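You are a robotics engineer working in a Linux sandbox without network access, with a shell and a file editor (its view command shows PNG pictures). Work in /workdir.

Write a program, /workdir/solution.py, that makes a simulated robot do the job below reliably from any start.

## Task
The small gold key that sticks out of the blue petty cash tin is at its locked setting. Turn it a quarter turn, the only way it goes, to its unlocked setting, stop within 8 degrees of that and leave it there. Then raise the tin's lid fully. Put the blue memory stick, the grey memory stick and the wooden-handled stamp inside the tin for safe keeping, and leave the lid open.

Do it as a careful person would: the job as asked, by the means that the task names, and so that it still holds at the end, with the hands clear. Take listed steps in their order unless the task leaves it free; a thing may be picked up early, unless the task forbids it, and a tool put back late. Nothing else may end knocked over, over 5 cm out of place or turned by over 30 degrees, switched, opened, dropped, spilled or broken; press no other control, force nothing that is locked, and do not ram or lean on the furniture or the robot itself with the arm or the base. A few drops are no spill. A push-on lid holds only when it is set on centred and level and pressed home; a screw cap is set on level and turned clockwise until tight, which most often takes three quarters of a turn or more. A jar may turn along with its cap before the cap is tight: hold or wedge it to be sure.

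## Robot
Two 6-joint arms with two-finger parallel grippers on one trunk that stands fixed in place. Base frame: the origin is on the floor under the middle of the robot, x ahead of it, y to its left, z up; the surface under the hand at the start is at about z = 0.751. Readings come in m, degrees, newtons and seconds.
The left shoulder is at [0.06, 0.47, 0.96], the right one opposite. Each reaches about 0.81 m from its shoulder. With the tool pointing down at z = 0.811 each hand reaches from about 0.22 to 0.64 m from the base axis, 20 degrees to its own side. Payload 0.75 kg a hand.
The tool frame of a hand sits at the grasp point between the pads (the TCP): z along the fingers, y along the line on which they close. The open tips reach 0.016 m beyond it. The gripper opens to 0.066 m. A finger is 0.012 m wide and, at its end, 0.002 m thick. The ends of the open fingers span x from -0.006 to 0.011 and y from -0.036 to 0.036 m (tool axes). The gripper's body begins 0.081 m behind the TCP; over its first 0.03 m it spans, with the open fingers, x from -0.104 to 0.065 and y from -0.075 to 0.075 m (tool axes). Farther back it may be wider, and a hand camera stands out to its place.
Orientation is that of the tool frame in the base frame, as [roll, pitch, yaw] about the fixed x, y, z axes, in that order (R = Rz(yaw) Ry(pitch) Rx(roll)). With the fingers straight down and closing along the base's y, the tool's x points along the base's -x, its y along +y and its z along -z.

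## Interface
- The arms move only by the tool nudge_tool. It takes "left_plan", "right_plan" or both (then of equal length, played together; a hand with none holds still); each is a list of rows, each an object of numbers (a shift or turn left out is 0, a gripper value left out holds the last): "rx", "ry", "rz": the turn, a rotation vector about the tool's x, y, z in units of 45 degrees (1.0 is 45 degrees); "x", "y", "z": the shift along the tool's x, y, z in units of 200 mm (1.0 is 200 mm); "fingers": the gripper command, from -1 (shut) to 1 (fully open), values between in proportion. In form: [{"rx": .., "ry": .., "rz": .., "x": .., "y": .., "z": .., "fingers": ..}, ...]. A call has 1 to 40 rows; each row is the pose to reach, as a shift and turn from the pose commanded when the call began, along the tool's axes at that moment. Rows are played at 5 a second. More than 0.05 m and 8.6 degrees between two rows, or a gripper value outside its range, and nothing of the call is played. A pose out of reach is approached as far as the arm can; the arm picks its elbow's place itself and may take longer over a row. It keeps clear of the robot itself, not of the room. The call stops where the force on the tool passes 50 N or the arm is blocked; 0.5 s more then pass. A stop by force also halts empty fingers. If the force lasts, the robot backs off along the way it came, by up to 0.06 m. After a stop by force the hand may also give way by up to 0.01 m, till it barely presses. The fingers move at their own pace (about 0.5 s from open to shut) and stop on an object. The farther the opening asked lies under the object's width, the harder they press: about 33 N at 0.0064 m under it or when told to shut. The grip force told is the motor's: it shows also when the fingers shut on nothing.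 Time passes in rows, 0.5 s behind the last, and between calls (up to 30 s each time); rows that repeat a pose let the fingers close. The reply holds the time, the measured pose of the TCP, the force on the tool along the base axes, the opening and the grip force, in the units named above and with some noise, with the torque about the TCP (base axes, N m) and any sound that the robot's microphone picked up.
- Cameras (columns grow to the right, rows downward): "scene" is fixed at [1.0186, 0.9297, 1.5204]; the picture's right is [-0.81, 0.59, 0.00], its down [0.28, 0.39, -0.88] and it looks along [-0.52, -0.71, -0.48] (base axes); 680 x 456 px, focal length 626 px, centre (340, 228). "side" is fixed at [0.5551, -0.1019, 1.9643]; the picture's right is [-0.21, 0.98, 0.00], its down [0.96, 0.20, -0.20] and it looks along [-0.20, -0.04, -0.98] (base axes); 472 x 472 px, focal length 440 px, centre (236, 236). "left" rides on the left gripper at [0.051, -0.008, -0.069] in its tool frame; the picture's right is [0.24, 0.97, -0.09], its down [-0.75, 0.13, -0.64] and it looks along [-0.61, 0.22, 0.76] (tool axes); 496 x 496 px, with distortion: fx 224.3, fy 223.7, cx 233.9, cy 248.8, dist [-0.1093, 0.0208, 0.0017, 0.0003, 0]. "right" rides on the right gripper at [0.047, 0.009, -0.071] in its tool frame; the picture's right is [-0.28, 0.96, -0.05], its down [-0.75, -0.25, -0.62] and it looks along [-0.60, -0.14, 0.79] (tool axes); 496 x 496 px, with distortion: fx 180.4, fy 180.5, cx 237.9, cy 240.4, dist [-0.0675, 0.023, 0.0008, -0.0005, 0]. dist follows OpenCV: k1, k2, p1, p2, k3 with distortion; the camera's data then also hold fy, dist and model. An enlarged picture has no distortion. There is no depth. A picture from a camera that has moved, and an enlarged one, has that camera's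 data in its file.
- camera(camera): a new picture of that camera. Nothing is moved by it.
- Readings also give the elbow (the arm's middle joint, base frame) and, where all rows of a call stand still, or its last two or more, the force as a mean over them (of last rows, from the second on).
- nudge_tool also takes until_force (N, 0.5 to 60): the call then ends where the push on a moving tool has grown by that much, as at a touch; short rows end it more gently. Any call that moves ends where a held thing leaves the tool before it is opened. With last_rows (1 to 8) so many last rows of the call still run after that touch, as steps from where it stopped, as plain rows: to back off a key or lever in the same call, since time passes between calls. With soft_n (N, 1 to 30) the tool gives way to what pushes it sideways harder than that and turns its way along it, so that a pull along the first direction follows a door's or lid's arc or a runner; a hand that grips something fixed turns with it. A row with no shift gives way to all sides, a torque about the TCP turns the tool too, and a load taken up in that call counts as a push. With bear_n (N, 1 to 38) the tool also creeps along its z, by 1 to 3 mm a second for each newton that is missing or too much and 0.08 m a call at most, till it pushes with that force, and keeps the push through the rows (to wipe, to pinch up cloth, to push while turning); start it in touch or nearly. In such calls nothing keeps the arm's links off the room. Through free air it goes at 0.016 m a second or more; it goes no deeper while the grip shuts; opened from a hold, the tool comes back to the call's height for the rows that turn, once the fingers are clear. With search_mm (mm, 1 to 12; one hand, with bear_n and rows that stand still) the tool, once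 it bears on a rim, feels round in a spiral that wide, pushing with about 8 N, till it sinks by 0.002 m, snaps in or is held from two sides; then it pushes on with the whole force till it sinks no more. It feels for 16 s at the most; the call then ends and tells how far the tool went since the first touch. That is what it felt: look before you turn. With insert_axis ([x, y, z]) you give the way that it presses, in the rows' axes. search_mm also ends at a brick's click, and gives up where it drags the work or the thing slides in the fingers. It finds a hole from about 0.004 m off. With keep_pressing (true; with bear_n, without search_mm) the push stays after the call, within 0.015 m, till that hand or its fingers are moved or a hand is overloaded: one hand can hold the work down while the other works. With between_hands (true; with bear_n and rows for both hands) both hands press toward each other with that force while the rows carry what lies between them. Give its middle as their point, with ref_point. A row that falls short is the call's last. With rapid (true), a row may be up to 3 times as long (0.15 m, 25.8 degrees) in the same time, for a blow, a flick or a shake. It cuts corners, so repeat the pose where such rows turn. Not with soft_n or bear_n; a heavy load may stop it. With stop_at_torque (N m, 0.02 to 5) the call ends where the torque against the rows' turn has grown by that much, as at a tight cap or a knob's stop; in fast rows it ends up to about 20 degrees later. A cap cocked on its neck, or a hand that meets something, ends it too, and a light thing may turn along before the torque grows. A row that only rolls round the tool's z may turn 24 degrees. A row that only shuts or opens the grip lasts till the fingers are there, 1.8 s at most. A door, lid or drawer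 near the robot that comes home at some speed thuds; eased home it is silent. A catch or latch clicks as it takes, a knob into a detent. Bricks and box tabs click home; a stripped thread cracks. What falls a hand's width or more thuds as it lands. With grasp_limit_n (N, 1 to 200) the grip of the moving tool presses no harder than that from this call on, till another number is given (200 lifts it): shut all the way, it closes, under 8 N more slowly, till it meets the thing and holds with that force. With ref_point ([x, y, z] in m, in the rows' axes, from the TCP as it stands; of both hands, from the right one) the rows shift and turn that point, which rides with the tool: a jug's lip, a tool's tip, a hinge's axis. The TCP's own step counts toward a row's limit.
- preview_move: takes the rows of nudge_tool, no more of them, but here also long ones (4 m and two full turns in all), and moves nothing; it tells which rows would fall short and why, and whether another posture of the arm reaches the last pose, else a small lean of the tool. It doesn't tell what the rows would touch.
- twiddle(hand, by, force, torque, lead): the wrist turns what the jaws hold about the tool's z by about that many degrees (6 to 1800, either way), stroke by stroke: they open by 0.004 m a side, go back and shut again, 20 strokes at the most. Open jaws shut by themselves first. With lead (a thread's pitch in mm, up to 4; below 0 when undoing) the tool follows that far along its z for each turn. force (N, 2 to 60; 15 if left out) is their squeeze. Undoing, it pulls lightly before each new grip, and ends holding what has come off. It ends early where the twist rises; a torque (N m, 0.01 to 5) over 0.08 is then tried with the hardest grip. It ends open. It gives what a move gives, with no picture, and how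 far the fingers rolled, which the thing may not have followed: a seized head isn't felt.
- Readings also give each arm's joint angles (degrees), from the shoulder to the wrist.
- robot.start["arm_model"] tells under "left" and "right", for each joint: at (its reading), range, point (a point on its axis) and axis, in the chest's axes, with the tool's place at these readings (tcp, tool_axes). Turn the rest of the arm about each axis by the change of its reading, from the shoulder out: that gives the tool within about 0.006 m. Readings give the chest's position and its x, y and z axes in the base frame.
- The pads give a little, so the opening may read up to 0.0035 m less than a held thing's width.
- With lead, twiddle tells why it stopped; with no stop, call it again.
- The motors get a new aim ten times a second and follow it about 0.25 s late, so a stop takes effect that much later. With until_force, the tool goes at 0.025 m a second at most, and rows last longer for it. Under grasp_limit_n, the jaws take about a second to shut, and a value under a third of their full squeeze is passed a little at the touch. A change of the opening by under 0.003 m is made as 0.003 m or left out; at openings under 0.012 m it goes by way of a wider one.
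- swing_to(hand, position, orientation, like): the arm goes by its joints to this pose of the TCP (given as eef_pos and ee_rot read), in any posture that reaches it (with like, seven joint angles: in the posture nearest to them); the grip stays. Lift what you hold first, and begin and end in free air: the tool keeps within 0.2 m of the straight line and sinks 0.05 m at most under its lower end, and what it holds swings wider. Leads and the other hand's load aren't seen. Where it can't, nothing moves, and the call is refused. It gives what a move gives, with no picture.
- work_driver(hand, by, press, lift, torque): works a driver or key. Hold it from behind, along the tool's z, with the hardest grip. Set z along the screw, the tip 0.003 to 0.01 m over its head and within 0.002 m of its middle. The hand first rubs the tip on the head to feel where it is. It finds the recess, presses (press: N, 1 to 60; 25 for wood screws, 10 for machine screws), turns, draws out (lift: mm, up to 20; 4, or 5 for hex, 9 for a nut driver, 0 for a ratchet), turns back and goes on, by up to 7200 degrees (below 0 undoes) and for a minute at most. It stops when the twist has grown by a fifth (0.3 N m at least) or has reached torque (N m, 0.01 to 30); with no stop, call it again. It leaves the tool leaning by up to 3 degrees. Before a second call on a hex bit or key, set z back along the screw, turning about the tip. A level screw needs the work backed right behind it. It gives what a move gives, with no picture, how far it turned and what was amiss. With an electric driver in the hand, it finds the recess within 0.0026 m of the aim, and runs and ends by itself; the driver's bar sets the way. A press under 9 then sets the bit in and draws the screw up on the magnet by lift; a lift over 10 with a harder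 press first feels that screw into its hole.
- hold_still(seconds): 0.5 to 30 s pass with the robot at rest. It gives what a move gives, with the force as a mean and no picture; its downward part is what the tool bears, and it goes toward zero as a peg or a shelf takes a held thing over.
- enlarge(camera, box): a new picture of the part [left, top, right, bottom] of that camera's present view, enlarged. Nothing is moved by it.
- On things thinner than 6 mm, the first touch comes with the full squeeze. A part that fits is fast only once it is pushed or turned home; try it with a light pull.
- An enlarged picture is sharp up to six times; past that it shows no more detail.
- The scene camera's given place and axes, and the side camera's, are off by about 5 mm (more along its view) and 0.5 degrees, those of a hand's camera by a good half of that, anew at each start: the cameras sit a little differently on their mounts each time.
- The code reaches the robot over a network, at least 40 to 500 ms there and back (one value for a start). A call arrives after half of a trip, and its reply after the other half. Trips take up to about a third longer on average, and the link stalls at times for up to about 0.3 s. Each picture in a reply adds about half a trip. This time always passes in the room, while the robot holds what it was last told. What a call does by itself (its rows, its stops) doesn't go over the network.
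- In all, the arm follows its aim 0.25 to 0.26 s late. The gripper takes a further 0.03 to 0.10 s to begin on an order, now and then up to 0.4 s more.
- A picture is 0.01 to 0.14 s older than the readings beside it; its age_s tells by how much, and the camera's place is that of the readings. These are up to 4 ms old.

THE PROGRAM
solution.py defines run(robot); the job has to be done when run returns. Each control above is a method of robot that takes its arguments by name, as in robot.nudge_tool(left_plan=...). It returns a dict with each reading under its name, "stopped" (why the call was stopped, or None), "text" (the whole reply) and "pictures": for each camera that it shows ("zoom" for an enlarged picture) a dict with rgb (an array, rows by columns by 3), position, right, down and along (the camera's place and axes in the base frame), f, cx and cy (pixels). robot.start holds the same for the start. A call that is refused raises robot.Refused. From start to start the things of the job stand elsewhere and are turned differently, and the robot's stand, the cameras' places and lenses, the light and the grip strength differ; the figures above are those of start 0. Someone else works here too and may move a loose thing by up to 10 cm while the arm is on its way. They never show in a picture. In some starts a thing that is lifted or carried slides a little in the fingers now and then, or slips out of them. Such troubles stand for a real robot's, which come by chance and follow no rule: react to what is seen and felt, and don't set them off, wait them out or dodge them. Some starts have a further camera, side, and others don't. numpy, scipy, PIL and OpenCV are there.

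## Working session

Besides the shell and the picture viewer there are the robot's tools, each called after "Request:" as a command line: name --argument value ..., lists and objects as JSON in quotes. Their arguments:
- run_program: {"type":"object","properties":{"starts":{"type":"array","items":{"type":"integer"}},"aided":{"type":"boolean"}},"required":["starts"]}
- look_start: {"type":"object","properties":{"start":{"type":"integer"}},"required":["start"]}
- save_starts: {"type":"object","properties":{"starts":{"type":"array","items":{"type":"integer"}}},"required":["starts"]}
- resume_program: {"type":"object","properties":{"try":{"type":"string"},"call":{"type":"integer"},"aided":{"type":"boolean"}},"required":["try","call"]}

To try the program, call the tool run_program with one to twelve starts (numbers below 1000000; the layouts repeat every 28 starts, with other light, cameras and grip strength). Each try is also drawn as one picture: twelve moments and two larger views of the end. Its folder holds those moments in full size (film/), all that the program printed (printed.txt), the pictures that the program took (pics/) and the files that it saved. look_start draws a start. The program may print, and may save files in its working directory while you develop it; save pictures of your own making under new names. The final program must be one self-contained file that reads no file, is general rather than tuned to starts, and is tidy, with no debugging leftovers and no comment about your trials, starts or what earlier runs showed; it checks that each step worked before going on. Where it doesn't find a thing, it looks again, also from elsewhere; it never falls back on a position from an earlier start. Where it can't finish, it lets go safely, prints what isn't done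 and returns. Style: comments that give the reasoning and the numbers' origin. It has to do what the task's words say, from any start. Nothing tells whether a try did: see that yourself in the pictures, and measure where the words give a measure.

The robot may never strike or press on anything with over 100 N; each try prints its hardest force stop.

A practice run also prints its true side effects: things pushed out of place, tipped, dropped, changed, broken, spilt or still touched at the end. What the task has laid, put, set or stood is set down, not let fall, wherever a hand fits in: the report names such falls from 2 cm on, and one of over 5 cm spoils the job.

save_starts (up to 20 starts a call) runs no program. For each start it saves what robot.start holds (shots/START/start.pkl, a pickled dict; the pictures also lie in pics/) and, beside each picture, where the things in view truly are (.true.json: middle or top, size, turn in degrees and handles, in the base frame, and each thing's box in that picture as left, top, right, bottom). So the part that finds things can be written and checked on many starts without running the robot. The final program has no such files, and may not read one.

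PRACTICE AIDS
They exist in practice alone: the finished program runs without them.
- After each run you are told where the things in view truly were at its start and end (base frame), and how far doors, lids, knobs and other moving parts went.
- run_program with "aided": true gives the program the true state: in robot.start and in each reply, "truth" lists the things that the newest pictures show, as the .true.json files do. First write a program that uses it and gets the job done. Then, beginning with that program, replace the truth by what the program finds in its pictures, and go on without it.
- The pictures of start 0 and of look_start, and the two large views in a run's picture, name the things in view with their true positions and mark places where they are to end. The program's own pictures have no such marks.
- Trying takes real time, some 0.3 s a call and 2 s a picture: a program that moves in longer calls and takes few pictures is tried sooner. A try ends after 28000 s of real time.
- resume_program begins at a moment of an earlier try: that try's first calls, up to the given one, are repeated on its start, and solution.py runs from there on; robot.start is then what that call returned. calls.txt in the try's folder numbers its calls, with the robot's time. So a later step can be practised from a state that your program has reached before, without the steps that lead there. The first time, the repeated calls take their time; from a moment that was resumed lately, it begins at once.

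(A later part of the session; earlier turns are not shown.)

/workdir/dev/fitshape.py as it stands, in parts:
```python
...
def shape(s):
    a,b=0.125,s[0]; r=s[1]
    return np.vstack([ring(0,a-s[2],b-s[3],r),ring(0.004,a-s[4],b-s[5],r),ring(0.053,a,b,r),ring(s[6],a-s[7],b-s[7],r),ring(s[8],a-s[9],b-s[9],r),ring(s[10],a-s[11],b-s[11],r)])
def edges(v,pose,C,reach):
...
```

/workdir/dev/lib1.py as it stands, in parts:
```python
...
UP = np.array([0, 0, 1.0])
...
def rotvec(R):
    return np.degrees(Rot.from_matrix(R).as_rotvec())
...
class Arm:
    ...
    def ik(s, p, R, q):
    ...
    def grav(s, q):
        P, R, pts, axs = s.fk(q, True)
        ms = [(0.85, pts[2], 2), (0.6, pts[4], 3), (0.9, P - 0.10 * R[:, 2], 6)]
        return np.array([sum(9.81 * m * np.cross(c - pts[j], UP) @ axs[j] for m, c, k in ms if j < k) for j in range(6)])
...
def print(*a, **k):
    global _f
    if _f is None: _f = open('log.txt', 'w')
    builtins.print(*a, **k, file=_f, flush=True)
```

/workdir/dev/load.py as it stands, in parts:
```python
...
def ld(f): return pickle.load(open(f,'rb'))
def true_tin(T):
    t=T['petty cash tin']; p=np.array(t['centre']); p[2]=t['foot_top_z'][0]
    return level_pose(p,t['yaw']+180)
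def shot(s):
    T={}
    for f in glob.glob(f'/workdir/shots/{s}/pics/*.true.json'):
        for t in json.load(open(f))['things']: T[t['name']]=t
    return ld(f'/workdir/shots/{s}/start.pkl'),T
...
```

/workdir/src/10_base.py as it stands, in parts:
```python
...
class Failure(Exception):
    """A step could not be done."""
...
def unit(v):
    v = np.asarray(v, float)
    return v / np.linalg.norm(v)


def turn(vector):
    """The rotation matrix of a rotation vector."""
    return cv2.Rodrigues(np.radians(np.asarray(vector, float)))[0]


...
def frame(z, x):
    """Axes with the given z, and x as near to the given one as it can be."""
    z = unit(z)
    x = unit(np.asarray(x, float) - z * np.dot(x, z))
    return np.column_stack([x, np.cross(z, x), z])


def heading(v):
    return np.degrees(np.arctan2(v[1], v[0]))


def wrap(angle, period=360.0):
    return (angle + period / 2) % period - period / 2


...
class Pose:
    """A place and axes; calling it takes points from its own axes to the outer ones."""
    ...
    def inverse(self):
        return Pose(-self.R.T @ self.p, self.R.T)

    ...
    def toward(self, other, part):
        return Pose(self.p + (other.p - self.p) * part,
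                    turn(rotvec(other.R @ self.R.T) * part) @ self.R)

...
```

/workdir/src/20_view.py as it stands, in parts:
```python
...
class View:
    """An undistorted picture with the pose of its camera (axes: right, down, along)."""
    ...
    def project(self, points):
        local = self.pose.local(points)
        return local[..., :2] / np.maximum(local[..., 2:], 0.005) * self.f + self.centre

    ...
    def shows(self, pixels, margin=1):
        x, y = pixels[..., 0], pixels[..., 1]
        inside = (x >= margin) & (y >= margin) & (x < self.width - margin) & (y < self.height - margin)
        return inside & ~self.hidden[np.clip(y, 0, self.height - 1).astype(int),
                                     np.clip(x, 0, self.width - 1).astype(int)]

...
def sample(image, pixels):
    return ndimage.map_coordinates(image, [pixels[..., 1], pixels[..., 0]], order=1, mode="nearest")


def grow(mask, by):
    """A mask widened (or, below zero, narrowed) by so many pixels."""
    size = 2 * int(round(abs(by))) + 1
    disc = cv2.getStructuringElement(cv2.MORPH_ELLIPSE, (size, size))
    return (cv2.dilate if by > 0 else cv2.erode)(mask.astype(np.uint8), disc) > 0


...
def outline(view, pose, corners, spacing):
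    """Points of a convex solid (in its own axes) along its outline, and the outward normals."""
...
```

View /workdir/dev/m1.png

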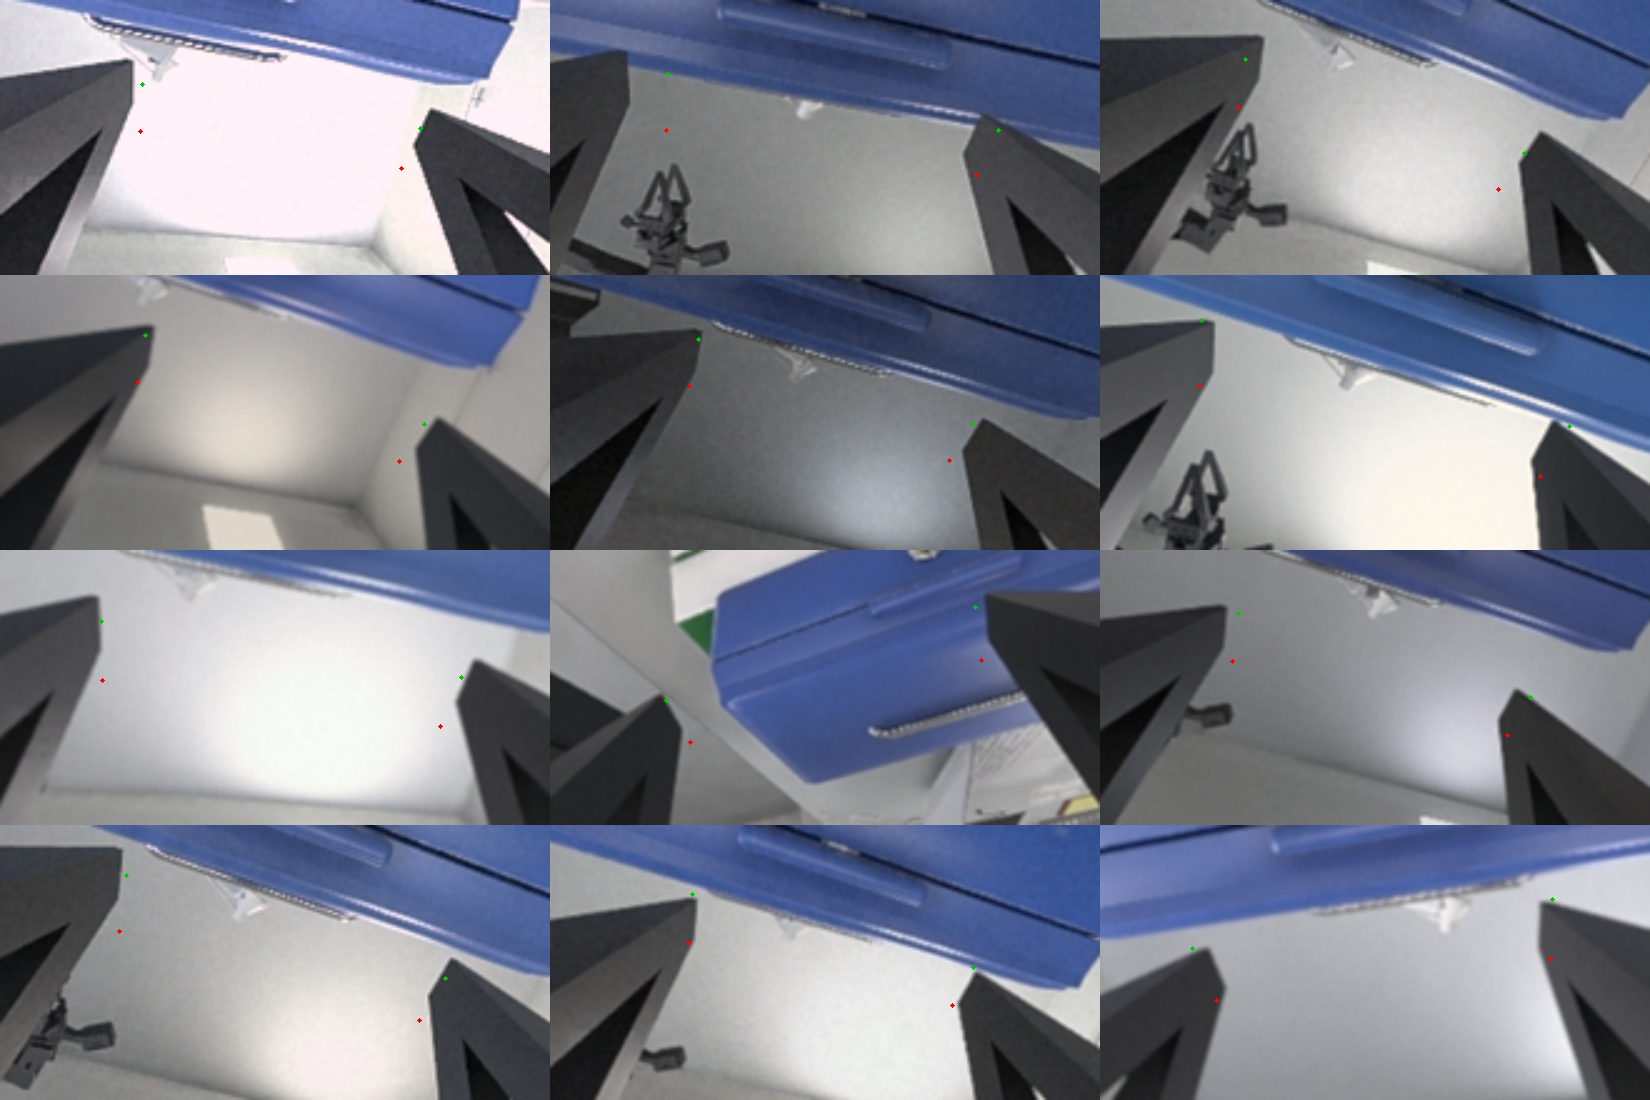

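```bash
cd /workdir; cat > dev/fitfinger.py <<'EOF'
exec(open('/workdir/dev/load.py').read())
def finger(s,sg,w):
    L=0.035
    return np.array([[sx*(s[0]+s[1]*d)+s[5],sg*(w/2+s[4]*d+o*(s[2]+s[3]*d)),0.016-d] for d in(0,L) for sx in(-1,1) for o in(0,1)])
def moved(p,x): return Pose(p.p+x[:3]*1e-3,turn(x[3:6])@p.R)
I=Pose([0,0,0],np.eye(3))
def fedges(v,s,w,reach):
    out=[]
    img=np.log(cv2.GaussianBlur(v.rgb.max(2),(0,0),0.8)+40)
    for sg in(-1,1):
        P,N=outline(v,I,finger(s,sg,w),3); k=P[:,2]>0.016-0.03; P,N=P[k],N[k]
        px=v.project(P); t=np.arange(-reach-1,reach+1.1,0.5); S=sample(img,px[:,None]+N[:,None]*t[None,:,None])
        drop=S[:,4:]-S[:,:-4]; k=drop.argmax(1); good=drop.max(1)>0.15
        drop=np.exp(S[:,4:])-np.exp(S[:,:-4]); drop=drop*(abs(np.arange(drop.shape[1])-k[:,None])<5)
        W=np.maximum(drop-0.6*drop.max(1,keepdims=True),0); d=(W*t[2:-2]).sum(1)/(W.sum(1)+1e-9)
        out.append((P[good],N[good],(px+N*d[:,None])[good]))
    return out
def hd(v,C,E):
    px=v.project(C); o=cv2.convexHull(px.astype(np.float32),returnPoints=False).ravel(); H=px[o]; D=np.roll(H,-1,0)-H
    N=D@[[0,-1],[1,0]]/(np.linalg.norm(D,axis=1)[:,None]+1e-9); N*=np.sign((N*(H-H.mean(0))).sum(1))[:,None]
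    return (E@N.T-(N*H).sum(1)).max(1)
s=np.array([0.006,0.2,0.002,0.3,0,0]); sc=np.array([1e-3,.05,1e-3,.05,.01,1e-4])
obs=[]
for f in sorted(glob.glob('/workdir/runs/009_*/h_grey.pkl')+glob.glob('/workdir/runs/009_*/h_survey.pkl')+glob.glob('/workdir/runs/009_*/h_start.pkl')):
    d=ld(f); v=View(d['pic']); cam=Pose(d['p'],d['R']).inverse()*v.pose; v.pose=cam
    obs.append([f,v,cam,np.zeros(6)])
pr=np.array([1/3]*3+[1/.3]*3)
for it,reach in enumerate((24,16,10,8,6,4,4,3,3,3)):
    A=np.eye(6)*0.3;B=np.zeros(6);keep=[];rms=[]
    for f,v,cam,x0 in obs:
        v.pose=moved(cam,x0); Es=fedges(v,s,0.066,reach)
        def fn(x):
            v.pose=moved(cam,x0+x[:6]); return np.concatenate([hd(v,finger(s+x[6:]*sc,sg,0.066),E[2]) for sg,E in zip((-1,1),Es)])
        r0=fn(np.zeros(12)); J=np.array([(fn(e*0.02)-r0)/0.02 for e in np.eye(12)]).T; w=1/(1+(r0/(reach/4))**2)
        H=J.T@(J*w[:,None]);g=J.T@(w*r0); g[:6]+=pr**2*x0; Hi=np.linalg.inv(H[:6,:6]+np.diag(pr**2))
        A+=H[6:,6:]-H[6:,:6]@Hi@H[:6,6:];B+=g[6:]-H[6:,:6]@Hi@g[:6];keep.append((Hi,H,g));rms.append(np.median(abs(r0)))
    ds=-np.linalg.solve(A,B); s=s+ds*sc
    for o,(Hi,H,g) in zip(obs,keep): o[3]=o[3]-Hi@(g[:6]+H[:6,6:]@ds)
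    print(s,np.mean(rms))
for (f,v,c,x),e in zip(obs,rms): print(f[18:],x.round(1),round(e,2))
print(np.mean([o[3] for o in obs],0))
pickle.dump({o[0][18:25]:o[3] for o in obs if 'survey' in o[0]},open('/workdir/dev/mount.pkl','wb'))
EOF
time python3 dev/fitfinger.py
```

```text
[0.005  0.32   0.003  0.0385 0.0758 0.0004] 6.383647063098522
[0.0048 0.2964 0.0024 0.075  0.0674 0.0007] 1.02832594228422
[0.005  0.2648 0.0019 0.1959 0.0577 0.0008] 0.36979358431348175
[0.005  0.2552 0.0018 0.2377 0.0535 0.001 ] 0.22584525237083453
[0.005  0.2541 0.0017 0.2442 0.0533 0.0012] 0.17046697103766414
[0.005  0.2547 0.0017 0.2432 0.0536 0.0014] 0.14547507333164494
[0.005  0.2552 0.0017 0.242  0.0536 0.0015] 0.1373130409237554
[0.005  0.2551 0.0017 0.2422 0.0536 0.0016] 0.13586467874083366
[0.005  0.255  0.0017 0.2421 0.0536 0.0018] 0.1361509427027412
[0.005  0.255  0.0017 0.2421 0.0535 0.0019] 0.13621703816604647
start32/h_grey.pkl [-4.4  2.9  2.   0.4 -0.5  0.1] 0.17
start32/h_start.pkl [-4.6  2.9  2.7  0.3 -0.3 -0.2] 0.18
start32/h_survey.pkl [-4.7  2.3  2.3  0.2 -0.3 -0.1] 0.19
start33/h_grey.pkl [-3.1  6.2  1.4  0.4 -0.2 -0.2] 0.13
start33/h_start.pkl [-2.7  6.7  1.9  0.1 -0.1 -0.2] 0.12
start33/h_survey.pkl [-2.7  6.5  2.   0.1 -0.1 -0.1] 0.12
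start35/h_grey.pkl [-2.6 -1.6 -3.5  0.3 -0.2  0.4] 0.2
start35/h_start.pkl [-2.6 -2.1 -3.5  0.2 -0.2  0.1] 0.23
start35/h_survey.pkl [-3.7 -2.6 -3.4  0.1 -0.1  0.1] 0.17
start40/h_start.pkl [-2.1 -0.5 -0.1  0.3  0.1 -0.1] 0.13
start40/h_survey.pkl [-2.7 -0.6 -0.7  0.3  0.1 -0.2] 0.13
start41/h_grey.pkl [-1.1  0.2  0.   0.6 -0.2 -0.1] 0.21
start41/h_start.pkl [-1.6  0.   1.1  0.4 -0.1 -0.2] 0.17
start41/h_survey.pkl [-0.6 -0.4  0.6  0.4 -0.  -0.4] 0.23
start43/h_grey.pkl [ 4.7  0.8 -8.1  0.2 -0.2 -0.1] 0.09
start43/h_start.pkl [ 4.8  0.8 -7.8  0.1 -0.2 -0.1] 0.09
start43/h_survey.pkl [ 4.7  0.3 -8.1  0.1 -0.2 -0.2] 0.09
start45/h_grey.pkl [-3.4  0.9  1.5  0.4 -0.1 -0. ] 0.07
start45/h_start.pkl [-3.6  0.4  1.7  0.1 -0.  -0.1] 0.11
start45/h_survey.pkl [-4.2  0.3  1.8  0.2 -0.  -0.2] 0.07
start46/h_start.pkl [-1.9 -0.9  3.5 -0.1 -0.1  0. ] 0.07
start46/h_survey.pkl [-2.1 -0.9  3.5 -0.  -0.  -0.1] 0.06
start48/h_grey.pkl [ 2.8  0.8 -7.4  0.3  0.3 -0.6] 0.2
start48/h_start.pkl [ 1.4  2.8 -2.4 -0.1  0.1  0.1] 0.11
start48/h_survey.pkl [ 1.4  2.3 -2.3 -0.2  0.1  0.1] 0.1
start51/h_grey.pkl [-3.5  1.4 -0.8  0.1 -0.5 -0.2] 0.11
start51/h_start.pkl [-3.4  1.4 -0.6  0.2 -0.3 -0.2] 0.08
start51/h_survey.pkl [-3.2  1.  -0.4  0.2 -0.1 -0.3] 0.11
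start54/h_grey.pkl [ 0.5 -0.2 -1.6  0.5 -0.  -0.1] 0.16
start54/h_start.pkl [ 1.5 -0.1  0.   0.3  0.  -0.2] 0.13
start54/h_survey.pkl [ 0.8 -0.8 -0.5  0.4  0.1 -0.4] 0.19
start55/h_grey.pkl [ 4.8  0.7 -7.5 -0.4 -0.1  0.1] 0.13
start55/h_start.pkl [ 4.8  0.5 -7.1 -0.2 -0.1  0.1] 0.13
start55/h_survey.pkl [ 4.5  0.2 -6.6 -0.2 -0.1  0.2] 0.13
[-0.8209  0.9283 -1.3601  0.178  -0.1037 -0.0854]
real	0m5.122s
user	0m4.853s
sys	0m0.300s
```

```bash
cd /workdir
cat > dev/jerr.py <<'EOF'
__name__='x'
exec(open('/workdir/dev/fitshape.py').read())
import importlib.util; sp=importlib.util.spec_from_file_location('lib1','/workdir/dev/lib1.py'); L=importlib.util.module_from_spec(sp); sp.loader.exec_module(L)
s=np.array([83.98,7.56,7.9,7.45,5.18,6.26,74.8,2.44,76.85,3.87,80.9,12.45])/1000; C=shape(s)
M=ld('/workdir/dev/mount.pkl')
def seam(v,pose,reach):
    P=np.c_[np.linspace(-.115,.115,80),np.full(80,.0835),np.full(80,.0535)]; P=P[abs(P[:,0])>.04]
    px=v.project(pose(P)); D=v.project(pose(P+[1e-3,0,0]))-px; N=D@[[0,-1],[1,0]]/np.linalg.norm(D,axis=1)[:,None]
    t=np.arange(-reach-4,reach+4.1,.5); Q=px[:,None]+N[:,None]*t[None,:,None]; S=sample(cv2.GaussianBlur(v.rgb[...,2],(0,0),.8),Q); B=sample(v.blue,Q)
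    dip=1-S[:,8:-8]/(np.minimum(S[:,:-16],S[:,16:])+1); dip*=(B[:,:-16]>.2)&(B[:,16:]>.2)&v.shows(Q)[:,8:-8]
    k=dip.argmax(1); good=dip.max(1)>.15; w=np.maximum(dip-.6*dip.max(1,keepdims=True),0)*(abs(np.arange(dip.shape[1])-k[:,None])<5)
    d=(w*t[8:-8]).sum(1)/(w.sum(1)+1e-9); return P[good],N[good],(px+N*d[:,None])[good]
out=[];ims=[]
for run in sorted(glob.glob('/workdir/runs/009_*')):
    st=int(run[-2:]); S0,_=shot(st%28)
    class Rb: start=S0
    for nm in('h_start','h_survey','h_pre','h_key','h_lip'):
        try: d=ld(f'{run}/{nm}.pkl')
        except Exception: continue
        a=L.Arm(Rb,d['cam']); tool=Pose(d['p'],d['R']); v=View(d['pic']); v.pose=tool*moved(tool.inverse()*v.pose,M[run[-7:]])
        t=true_tin(d['truth']); pose=t; v.hidden=grow(grow((v.grey<75)&(v.blue<0.15),-3),7)
        x=np.zeros(6); mv=lambda x:moved(tool,x)*tool.inverse()*t
        try:
          for reach in (45,30,20,12,6,3):
            P,N,E=[np.concatenate(z) for z in zip(edges(v,pose,C,reach),seam(v,pose,reach))]
            r=least_squares(lambda x:np.r_[((v.project(mv(x)(P))-E)*N).sum(1),x[:3]/10,x[3:]/4],x,loss='cauchy',f_scale=reach/4); x=r.x; pose=mv(x)
        except Exception as e: print(st,nm,'fail'); continue
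        tt=t*pose.inverse()*tool; q=a.ik(tt.p,tt.R,d['q']); cov=np.linalg.inv(r.jac.T@r.jac)
        print(st,f'{nm:9}',len(P),round(np.median(abs(r.fun)),2),((tt.p-tool.p)*1000).round(0),rotvec(tt.R@tool.R.T).round(1),'dq',(q-d['q']).round(1),'q',d['q'].round(0),'G',a.grav(d['q'])[1:5].round(1))
        out.append(dict(st=st,nm=nm,q=d['q'],dq=q-d['q'],G=a.grav(d['q']),tool=tool,tt=tt,n=len(P),res=np.median(abs(r.fun))))
EOF
time python3 dev/jerr.py | sed 's/  */ /g'
```

```text
32 h_start 34 0.36 [-95. 248. 3.] [-29.9 -0.3 -15.7] dq [-86.4 -30.8 32. 26.8 16.9 -88. ] q [ 49. -2. 68. 0. 114. 49.] G [-5.2 -4. 0. 0. ]
32 h_survey 59 0.15 [-4. 2. 0.] [-3.1 2.5 -0. ] dq [-2.6 -0.3 0.5 4.6 0.9 -2.5] q [ 30. -11. 100. 4. 77. -17.] G [-4.6 -4.6 0.1 -0.2]
32 h_pre 248 0.26 [14. 14. 6.] [-1.8 -0.1 4.3] dq [-1.6 -0. -0.5 3.5 -0.1 -0.4] q [ 20. 4. 140. 138. 40. -155.] G [-5.2 -3.4 0.2 0.7]
32 h_key 207 0.16 [20. 21. 4.] [-0.7 -1. 5.3] dq [-2.1 0.2 -0.9 3.3 0.2 -0.4] q [ 20. 31. 138. 153. 80. -175.] G [-6.4 -1.7 0.1 0.9]
32 h_lip 283 0.12 [18. 20. 6.] [0.2 0. 5. ] dq [-2. -1.3 -0.4 2.9 -2.1 -0. ] q [ 20. 28. 138. 153. 77. -83.] G [-6.3 -1.8 0.1 0.9]
33 h_start 34 0.52 [ 63. 84. -131.] [-21.1 5.7 -5.5] dq [-31.8 0.8 27.4 20.9 -23.2 -38.5] q [ 37. -5. 73. 0. 113. 37.] G [-4.8 -4.1 0. 0. ]
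33 h_survey 66 0.13 [ 1. 1. -3.] [ 3. -0.1 -0.2] dq [ 1.1 0.7 -1. -3. 0.8 0.6] q [ 13. 20. 60. 15. 97. -80.] G [-8.1 -4.4 0.2 -0. ]
33 h_pre 165 0.25 [-9. -5. -8.] [ 3.2 -0.2 -1.3] dq [ 1.2 -1. 1.3 -2.9 -1.6 0.4] q [ 5. 36. 85. 73. 79. -120.] G [-9. -3.8 0.7 0.4]
33 h_key 86 0.13 [-19. -6. -7.] [2.6 1.8 0.1] dq [ 1.1 -2.5 5.6 -0.7 -2.5 -1. ] q [ 6. 52. 83. 91. 89. -136.] G [-9.4 -3.1 0.6 0.6]
33 h_lip 150 0.13 [-22. -7. -7.] [2. 0.4 0. ] dq [ 1.2 -2.7 6.3 -0.4 -2.2 -2.9] q [ 7. 50. 84. 91. 89. -44.] G [-9.4 -3.2 0.6 0.6]
35 h_start 49 0.17 [-3. -0. -0.] [-0.5 2.4 -0.1] dq [-0.9 0.3 -0.3 2.6 0.8 0.2] q [ 60. 11. 53. 0. 117. 59.] G [-6.6 -4. 0. 0. ]
35 h_survey 51 0.1 [2. 3. 2.] [-2. 2.1 0.9] dq [-1.9 0.4 -0.5 2.9 1. -0.7] q [ 32. 6. 81. 13. 86. -61.] G [-6.7 -4.5 0.2 -0.1]
35 h_pre 171 0.18 [11. 7. 5.] [-1. 1.6 3.1] dq [-1.3 -0.2 -0. 1.7 -0.2 1.5] q [ 22. 23. 109. 87. 62. -128.] G [-7.5 -3.5 0.6 0.5]
35 h_key 244 0.36 [14. 9. 7.] [2.5 1.4 3.8] dq [-1.2 -2.8 1.2 0.7 -3.8 2.8] q [ 23. 43. 107. 108. 80. -152.] G [-8.2 -2.5 0.4 0.8]
35 h_lip 268 0.13 [13. 8. 6.] [-0.2 1.3 3.3] dq [-1.2 -1.1 0.7 2. -1. 1.2] q [ 23. 41. 108. 108. 80. -60.] G [-8.2 -2.6 0.4 0.8]
40 h_start 64 0.15 [-11. -7. -3.] [-3.2 1.6 -1.5] dq [ 0.1 -1.5 2.1 3.8 -1.2 -0.1] q [ 36. -10. 78. -0. 113. 36.] G [-4.2 -4.1 -0. 0. ]
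40 h_survey 49 0.07 [ 1. -4. 5.] [-4.4 -1.5 -0.1] dq [-3.5 -0.3 0. 5.1 0.3 -3.2] q [ -7. -34. 119. 12. 86. -53.] G [-1.8 -4.5 0.2 -0.1]
40 h_pre 216 0.21 [12. 20. 7.] [-0.4 -1.8 5.6] dq [-2.5 -0.1 -0.5 3.7 -0.5 -1. ] q [ -28. -7. 155. 92. 65. -146.] G [-3.1 -2.5 0.4 0.7]
40 h_key 242 0.21 [14. 24. 0.] [ 1.6 -0.3 7.3] dq [-1.7 -1.1 0.2 5.6 -1.6 -0.8] q [ -26. 20. 155. 108. 82. -175.] G [-4.3 -0.7 0.1 0.9]
40 h_lip 123 0.2 [17. 28. 4.] [1.5 0.4 4.1] dq [-3.5 -1.7 -2.7 -0.3 -2.7 3.5] q [-26. 15. 156. 107. 81. -81.] G [-4.1 -1. 0.1 0.9]
41 h_start 0 0.0 [0. 0. 0.] [0. 0. 0.] dq [ 0. 0. -0. -0. 0. 0.] q [ 0. -17. 84. -0. 114. 0.] G [-3.3 -4. -0. 0. ]
41 h_survey 51 0.16 [ 68. -33. -136.] [-21.6 1.3 -3.1] dq [ -9.1 13.5 12.3 26.7 -26.6 -29.4] q [ 37. 12. 72. 12. 88. -56.] G [-7.2 -4.5 0.2 -0.1]
41 h_pre 161 0.17 [ 2. -2. 1.] [ 1.1 -2.1 -0.8] dq [ 0.3 -0.1 -1.1 -1.8 -0.8 -0.1] q [ 28. 25. 103. 88. 59. -124.] G [-8. -3.8 0.6 0.5]
41 h_key 90 0.16 [2. 1. 0.] [ 0.3 -2.3 0. ] dq [-0.2 -0.2 -0.3 -0.5 -0.5 -1.8] q [ 29. 44. 102. 111. 77. -148.] G [-8.6 -2.9 0.5 0.7]
41 h_lip 204 0.17 [1. 0. 2.] [ 1.4 -2.4 0.1] dq [-0. -1.1 0.2 -1. -1.6 -1.2] q [ 29. 42. 102. 111. 76. -57.] G [-8.6 -3. 0.5 0.7]
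43 h_start 28 0.22 [ 21. 209. -199.] [-43.9 3.3 -2.1] dq [-62.4 -15.7 69.4 41.2 -34.6 -78.7] q [ 50. 8. 57. -0. 116. 49.] G [-6.3 -4. -0. 0. ]
43 h_survey 65 0.06 [ 2. 6. -6.] [1. 0.1 0.9] dq [-0.4 0. 0.9 -0.9 -0.4 0.4] q [ 30. 13. 71. 13. 87. -58.] G [-7.4 -4.5 0.2 -0.1]
43 h_pre 218 0.14 [-5. -5. -4.] [ 1.6 1.4 -1.7] dq [ 0.7 0.6 -1.3 -2.9 0.3 3.1] q [ 21. 28. 102. 88. 60. -125.] G [-8.2 -3.7 0.6 0.5]
43 h_key 111 0.12 [-7. -5. -4.] [-0.2 1.5 -2.3] dq [ 0.6 1.1 -1.1 -1.4 1.1 1.8] q [ 22. 46. 99. 110. 77. -147.] G [-8.8 -2.9 0.5 0.7]
43 h_lip 220 0.09 [-8. -5. -2.] [ 0.5 1.4 -2.6] dq [ 0.5 0.5 -1. -2.2 0.6 2.4] q [ 22. 44. 100. 110. 76. -57.] G [-8.8 -3. 0.5 0.7]
45 h_start 52 0.24 [ 1. -1. 8.] [ 0.3 2.4 -0. ] dq [-0.9 2.7 -5.4 1.8 4.5 -0.1] q [ 49. 7. 58. 0. 116. 49.] G [-6.2 -4. 0. 0. ]
45 h_survey 78 0.09 [ 1. 6. -3.] [-2.5 1.1 0.8] dq [-1.9 -0.7 1.9 2.8 -1. -1.2] q [ 26. 14. 71. 12. 87. -55.] G [-7.5 -4.5 0.2 -0.1]
45 h_pre 254 0.18 [7. 5. 4.] [-0.6 1.2 2.3] dq [-0.6 -0.4 0.1 1. -0.7 1.5] q [ 17. 28. 102. 90. 58. -125.] G [-8.2 -3.8 0.6 0.5]
45 h_key 218 0.28 [ 6. 9. 11.] [4.7 1.8 2.8] dq [-0.7 -4.8 2.6 -1.6 -6.1 3.4] q [ 18. 46. 99. 113. 75. -148.] G [-8.8 -2.9 0.4 0.8]
45 h_lip 266 0.12 [8. 7. 5.] [0.2 1.3 2.2] dq [-0.7 -1.2 0.7 0.9 -1.3 1.4] q [ 18. 44. 100. 113. 74. -58.] G [-8.8 -3. 0.5 0.7]
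46 h_start 63 0.11 [-5. -1. -2.] [-1. 0.5 -2.5] dq [ 0.9 -0.3 0.7 -0.5 0.7 3.2] q [ 35. -19. 84. -0. 116. 35.] G [-3. -4. -0. 0.]
46 h_survey 82 0.1 [ 2. 1. -3.] [-1. 0.6 -3. ] dq [-0.1 -3. 7.2 0.7 -2.9 3.9] q [ 37. 45. 20. -12. 124. 126.] G [-9.7 -3.9 -0.1 0.1]
46 h_pre 124 0.22 [ 1. 1. -1.] [-0.8 -0.4 -2.8] dq [ -0. 5.5 -10.4 -1.8 5.5 -0.2] q [ 39. 49. 23. -25. 125. 122.] G [-10.1 -3.9 -0.3 0.2]
48 h_start 38 0.14 [-9. -3. -1.] [-0.1 1.7 -0.2] dq [ 0.7 -0.2 0.4 1.5 0.8 1.2] q [ 49. 2. 63. 0. 116. 49.] G [-5.6 -4. 0. 0. ]
48 h_survey 38 0.07 [-1. 4. 2.] [-2.9 1.3 0.5] dq [-1.7 -0.4 0.7 3.2 0.3 -0.6] q [ 17. 20. 59. 14. 96. -70.] G [-8.1 -4.4 0.2 -0.1]
48 h_pre 137 0.15 [ 7. 8. 13.] [-0.4 0.2 2.4] dq [-0.9 -1.5 0.2 0.5 -0.7 1.8] q [ 9. 34. 88. 77. 71. -117.] G [-8.9 -3.9 0.7 0.4]
48 h_key 130 0.13 [ 6. 13. 9.] [-1.9 1. 4.6] dq [-1.2 -2. 3.8 4.1 -0.6 -1.2] q [ 10. 50. 87. 98. 83. -137.] G [-9.4 -3.2 0.6 0.6]
48 h_lip 142 0.13 [ 8. 10. 11.] [-1. -0.1 4. ] dq [-1. -2. 2.6 3. -1.2 -1.1] q [ 10. 48. 87. 98. 82. -46.] G [-9.3 -3.3 0.6 0.6]
51 h_start 60 0.17 [-4. -3. -1.] [-1. -0.3 0.3] dq [ 0.6 -0.9 1.2 0.5 -1.3 1.1] q [ 49. 1. 64. 0. 116. 49.] G [-5.4 -4. 0. 0. ]
51 h_survey 70 0.1 [-1. 1. -2.] [-1.4 -0.9 1.3] dq [-0.5 -1.4 2.4 1. -2.4 0.3] q [ 20. 6. 79. 14. 88. -64.] G [-6.5 -4.5 0.2 -0.1]
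51 h_pre 233 0.18 [ 2. 2. -0.] [1.6 0.3 2.5] dq [ 0.2 -1.4 1.2 0. -2.9 1.2] q [ 11. 22. 109. 84. 65. -127.] G [-7.4 -3.6 0.6 0.5]
51 h_key 75 0.23 [-3. 6. 3.] [6.1 1.3 2.6] dq [-0.2 -5.1 3.8 -1.4 -6.8 2.2] q [ 12. 41. 108. 105. 81. -150.] G [-8.1 -2.5 0.4 0.8]
51 h_lip 251 0.14 [ 1. 3. -1.] [2.3 0.9 1.8] dq [-0.2 -1.6 1.6 0.1 -2.9 0.7] q [ 12. 38. 108. 105. 81. -59.] G [-8. -2.7 0.5 0.7]
54 h_start 40 0.17 [-6. -4. 1.] [-0.7 -1. 2.1] dq [ 1.3 -0.9 1.1 -0.5 -1.3 3.1] q [ 59. 14. 48. -0. 119. 59.] G [-6.8 -3.9 -0. 0. ]
54 h_survey 43 0.15 [ -16. -38. -235.] [-56.1 2.4 0.4] dq [-12.1 19.7 43.4 69.6 -24.4 -71. ] q [ 21. 21. 58. 14. 95. -68.] G [-8.2 -4.4 0.2 -0.1]
54 h_pre 159 0.19 [-4. -0. -5.] [1.7 1.6 2.7] dq [ 0.6 -1.6 2.8 0.1 -3.2 1.5] q [ 13. 35. 87. 78. 70. -118.] G [-9. -3.9 0.7 0.4]
54 h_key 98 0.28 [-3. -1. -9.] [0.1 2.7 0.9] dq [ 0.3 0.6 1.3 1.2 -0.5 0.7] q [ 14. 51. 86. 99. 81. -138.] G [-9.4 -3.2 0.6 0.6]
54 h_lip 184 0.17 [-5. -2. -5.] [2.7 2.3 0.9] dq [ 0.5 -1.6 2.4 -0.8 -2.7 1.7] q [ 14. 49. 86. 99. 81. -46.] G [-9.4 -3.3 0.6 0.6]
55 h_start 55 0.17 [-1. -1. 4.] [-0.6 0.9 -0.9] dq [-0.1 0.7 -1.4 0. 1.9 0.9] q [ 35. -17. 81. 0. 116. 35.] G [-3.3 -4. 0. 0. ]
55 h_survey 79 0.13 [-4. 0. -2.] [-0.4 0.6 -0.4] dq [ 0.3 -0.3 0.8 -0.1 0.4 0.6] q [ 20. 13. 69. -14. 103. 107.] G [-7.2 -4.3 -0.2 0.1]
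55 h_pre 210 0.22 [ 1. -1. 1.] [ 0. -0.3 -1.1] dq [-0.3 0.5 -1. 0.3 0.8 0.2] q [ 26. 33. 88. -59. 100. 128.] G [-8.4 -3.4 -0.6 0.5]
55 h_key 121 0.16 [-3. -0. 1.] [0.2 0.4 0.6] dq [ 0.2 -0.9 1.4 -0. -0.6 0.1] q [ 25. 49. 89. -71. 107. 140.] G [-8.7 -2.6 -0.5 0.7]
55 h_lip 187 0.09 [-0. -1. 2.] [-0.6 -0.6 -0.5] dq [-0.2 0.2 -0.4 -0.2 0.8 0.5] q [ 25. 47. 89. -72. 107. 48.] G [-8.7 -2.7 -0.6 0.7]
real	0m4.514s
user	0m4.312s
sys	0m0.173s
```

```bash
cd /workdir
python3 - <<'EOF'
import pickle
s=pickle.load(open('/workdir/shots/0/start.pkl','rb'))
print({k:v for k,v in s.items() if k not in('pictures','text','arm_model')})
print(s['arm_model']['left'])
EOF
cat > src/30_arm.py <<'EOF'
# ---------------------------------------------------------------- the arm

OPEN = 0.066  # the gripper's full opening
TIP = 0.016   # how far the fingertips reach beyond the TCP


def finger_corners(width, side, length):
    """The end of a finger, a wedge, in tool axes; side is -1 or 1."""
    return np.array([[0.002 + s * (0.005 + 0.255 * d),
                      side * (width / 2 + 0.0535 * d + outer * (0.0017 + 0.242 * d)), TIP - d]
                     for d in (0, length) for s in (-1, 1) for outer in (0, 1)])


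class Linkage:
    """The kinematics of one arm."""

    MOVING = [0, 1, 3, 4, 5, 6]  # the third of the seven joint readings never moves

    def __init__(self, start, side):
        model = start["arm_model"][side]
        chest = Pose(start["chest position"], np.transpose(start["chest axes"]))
        self.zero = np.array(model["at"])[self.MOVING]
        self.low, self.high = np.array(model["range"])[self.MOVING].T
        self.points = chest(model["point"])[self.MOVING]
        self.axes = np.array([chest.R @ unit(model["axis"][j]) for j in self.MOVING])
        x, _, z = model["tool_axes"]
        self.tool = chest * Pose(model["tcp"], frame(z, x))
        self.shoulder = self.points[1]

    def chain(self, q):
        """The tool's pose, and a point and the direction of each joint's axis."""
        R, t, points, axes = np.eye(3), np.zeros(3), [], []
        for axis, point, angle in zip(self.axes, self.points, q - self.zero):
            points.append(R @ point + t)
            axes.append(R @ axis)
            R = R @ turn(axis * angle)
            t = points[-1] - R @ point
        return Pose(t, R) * self.tool, np.array(points), np.array(axes)

    def pose(self, q):
        return self.chain(q)[0]

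    def solve(self, goal, q):
        """The joint angles near q that give the goal, or None if it is out of reach."""
        for _ in range(30):
            pose, points, axes = self.chain(q)
            error = np.r_[goal.p - pose.p, 0.2 * np.radians(rotvec(goal.R @ pose.R.T))]
            if np.linalg.norm(error) < 2e-5:
                break
            J = np.vstack([np.cross(axes, pose.p - points).T, 0.2 * axes.T])
            step = np.degrees(np.linalg.solve(J.T @ J + 2e-5 * np.eye(6), J.T @ error))
            q = q + step * min(1, 20 / np.abs(step).max())
        return q if np.linalg.norm(error) < 1e-3 else None

    def room(self, q):
        """Degrees left to the nearest limit of a joint, or to a straight elbow (11) or wrist (0)."""
        return min((q - self.low).min(), (self.high - q).min(), (q[2] - 14) / 2, (q[4] - 12) / 2)

    def follow(self, poses, q):
        """The joint angles along a path, and the least room on it (-inf if out of reach)."""
        path = []
        for pose in poses:
            q = self.solve(pose, q)
            if q is None:
                return None, -np.inf
            path.append(q)
        return path, min(map(self.room, path))

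    def posture(self, pose):
        """A first guess of the joint angles for a pose: elbow up and wrist bent forward."""
        wrist = pose([0, 0, -0.2])
        q = np.array([0.0, 15, 80, 0, 90, 0])
        turned = heading(self.chain(q + [10, 0, 0, 0, 0, 0])[1][4] - self.shoulder)
        ahead = heading(self.chain(q)[1][4] - self.shoulder)
        q[0] = wrap(heading(wrist - self.shoulder) - ahead) * 10 / wrap(turned - ahead)
        for joint, column, span in ((3, 2, 150), (5, 0, 165)):
            tries = [q + np.eye(6)[joint] * angle for angle in np.arange(-span, span + 1, 30)]
            q = max(tries, key=lambda t: self.pose(t).R[:, column] @ pose.R[:, column])
        return q

    def weight(self, q):
        """The torque of the arm's own weight on each joint, in N m."""
        pose, points, axes = self.chain(q)
        masses = [(0.85, points[2], 2), (0.6, points[4], 3), (0.9, pose([0, 0, -0.1]), 6)]
        return sum(9.81 * kg * np.sum(np.cross(at - points, UP) * axes, axis=1) * (np.arange(6) < by)
                   for kg, at, by in masses)


class Arm(Linkage):
    """Moves one arm to true poses, allowing for sag, friction and misread joint angles."""

    # Measured on each joint: it gives by SAG degrees per N m of weight, and friction holds it
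    # short of its aim by DRAG degrees plus LOADED_DRAG per N m.
    SAG = np.array([0, 0.155, 0.10, 0.46, 0.6, 0])
    DRAG = np.array([0.17, 0.64, 0.45, 0.2, 0.3, 0.2])
    LOADED_DRAG = np.array([0, 0.055, 0, 0.04, 0, 0])

    def __init__(self, robot, side):
        super().__init__(robot.start, side)
        self.robot, self.side = robot, side
        self.misread = np.zeros(6)  # true joint angles less those read; learnt from the pictures
        self.read_q = np.array(robot.start[side + "_joint angles"])[self.MOVING]
        self.read(robot.start)
        self.aim = None  # the pose last commanded, from which the rows of a call count

    def read(self, reply):
        def value(name):
            return reply[f"{self.side}_{name}"]
        self.reading = Pose(value("eef_pos"),
                            Rotation.from_euler("xyz", value("ee_rot"), degrees=True).as_matrix())
        rough = np.array(value("joint angles"))[self.MOVING]
        fine = self.solve(self.reading, rough)  # the pose is given more finely than the angles
        self.read_q = rough if fine is None else fine
        self.width, self.force = value("grip_width"), np.array(value("wrist_force"))
        return reply

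    @property
    def q(self):
        return self.read_q + self.misread

    @property
    def now(self):
        return self.pose(self.q)

    def command_for(self, q, way):
        """The pose to command so that the joints, turning the given ways, get to q."""
        weight = self.weight(q)
        return self.pose(q - self.misread + self.SAG * weight
                         + (self.DRAG + self.LOADED_DRAG * np.abs(weight)) * way)

    def take_aim(self):
        """Command the present pose outright, for when the last aim isn't known."""
        self.aim = self.command_for(self.q, 0)
        with warnings.catch_warnings():
            warnings.simplefilter("ignore")  # a level tool is in gimbal lock, which does no harm
            angles = Rotation.from_matrix(self.aim.R).as_euler("xyz", degrees=True)
        try:
            self.read(self.robot.swing_to(hand=self.side, position=self.aim.p.tolist(),
                                          orientation=angles.tolist()))
        except self.robot.Refused:
            self.aim = self.reading

    def send(self, rows, **options):
        return self.read(self.robot.nudge_tool(**{self.side + "_plan": rows}, **options))

    def play(self, path, width=None):
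        """Go through these joint angles, one a row. Tells whether the arm got through."""
        if self.aim is None:
            self.take_aim()
        aims, last = [self.aim], self.q
        for q in path:
            before, aim = aims[-1], self.command_for(q, np.clip((q - last) / 0.08, -1, 1))
            shift, angle = before.gap(aim)
            parts = int(max(shift / 0.045, angle / 8)) + 1  # a row may go 0.05 m and 8.6 degrees
            aims += [before.toward(aim, (k + 1) / parts) for k in range(parts)]
            last = q
        for first in range(1, len(aims), 40):
            rows = []
            for aim in aims[first:first + 40]:
                step = self.aim.inverse() * aim
                numbers = np.r_[step.p / 0.2, rotvec(step.R) / 45].tolist()
                rows.append(dict(zip(("x", "y", "z", "rx", "ry", "rz"), numbers)))
                if width is not None:
                    rows[-1]["fingers"] = 2 * width / OPEN - 1
            self.aim = None if self.send(rows)["stopped"] else aim
            if self.aim is None:
                return False
        return True

    def move(self, *goals, speed=0.12, width=None):
        """Go in straight lines through the goals, at so many m/s (and 250 degrees to the metre)."""
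        poses = [self.now]
        for goal in goals:
            start = poses[-1]
            shift, angle = start.gap(goal)
            rows = int(max(shift, angle / 250) / speed * 5) + 1
            poses += [start.toward(goal, (k + 1) / rows) for k in range(rows)]
        path, room = self.follow(poses[1:], self.q)
        if room < min(-2, self.room(self.q) - 1):
            raise Failure("a pose is out of the arm's reach")
        return self.play(path, width)

    def sweep(self, q, width=None):
        """Go to these joint angles with all joints turning evenly."""
        rows = int(max(np.abs(q - self.q).max() / 6.5, self.now.gap(self.pose(q))[0] / 0.03)) + 1
        return self.play(np.linspace(self.q, q, rows + 1)[1:], width)

    def grip(self, width, force=200):
        self.send([{"fingers": 2 * width / OPEN - 1}], grasp_limit_n=force)


EOF
```

```text
{'stopped': None, 't': 0.0, 'left_eef_pos': [0.2993, 0.191, 1.1854], 'left_ee_rot': [179.5, -0.4, 180.0], 'left_wrist_force': [-0.5, 0.5, 0.4], 'left_torque': [-0.04, -0.05, 0.01], 'left_grip_width': 0.0661, 'left_finger_force': 0.1, 'left_joint angles': [49.4, 8.5, 0.0, 54.4, 0.0, 117.8, 49.4], 'left_elbow': [0.1271, 0.392, 1.248], 'right_eef_pos': [0.2998, -0.4699, 1.1571], 'right_ee_rot': [179.9, -0.6, 179.8], 'right_wrist_force': [1.0, 0.1, 1.3], 'right_torque': [-0.04, -0.03, 0.02], 'right_grip_width': 0.0661, 'right_finger_force': 0.1, 'right_joint angles': [0.0, -19.3, 0.0, 91.0, 0.1, 108.9, 0.1], 'right_elbow': [0.017, -0.4699, 1.2631], 'chest position': [-0.0001, -0.0001, 0.9603], 'chest axes': [[1.0, 0.0, 0.0], [0.0, 1.0, 0.0], [0.0, 0.0, 1.0]]}
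{'at': [49.39, 8.46, 0.0, 54.37, 0.01, 117.84, 49.38], 'range': [[-175.0, 175.0], [-104.0, 70.0], [0.0, 0.0], [2.0, 178.0], [-175.0, 175.0], [-105.0, 126.0], [-175.0, 175.0]], 'point': [[0.06, 0.47, -0.0481], [0.06, 0.47, 0.0], [0.06, 0.47, 0.0], [0.1271, 0.3918, 0.288], [0.2429, 0.2567, 0.3793], [0.3008, 0.1892, 0.425], [0.3, 0.1901, 0.3202]], 'axis': [[0.0, 0.0, -1.0], [0.7591, 0.6509, 0.0], [0.0, 0.0, 0.0], [0.7591, 0.6509, 0.0], [-0.5791, 0.6754, -0.4567], [0.7592, 0.6509, -0.0001], [0.0077, -0.0088, 0.9999]], 'slides': [False, False, False, False, False, False, False], 'tcp': [0.2993, 0.1909, 0.2252], 'tool_axes': [[-1.0, -0.0005, 0.0069], [-0.0005, 1.0, 0.0088], [-0.0069, 0.0088, -0.9999]]}
```

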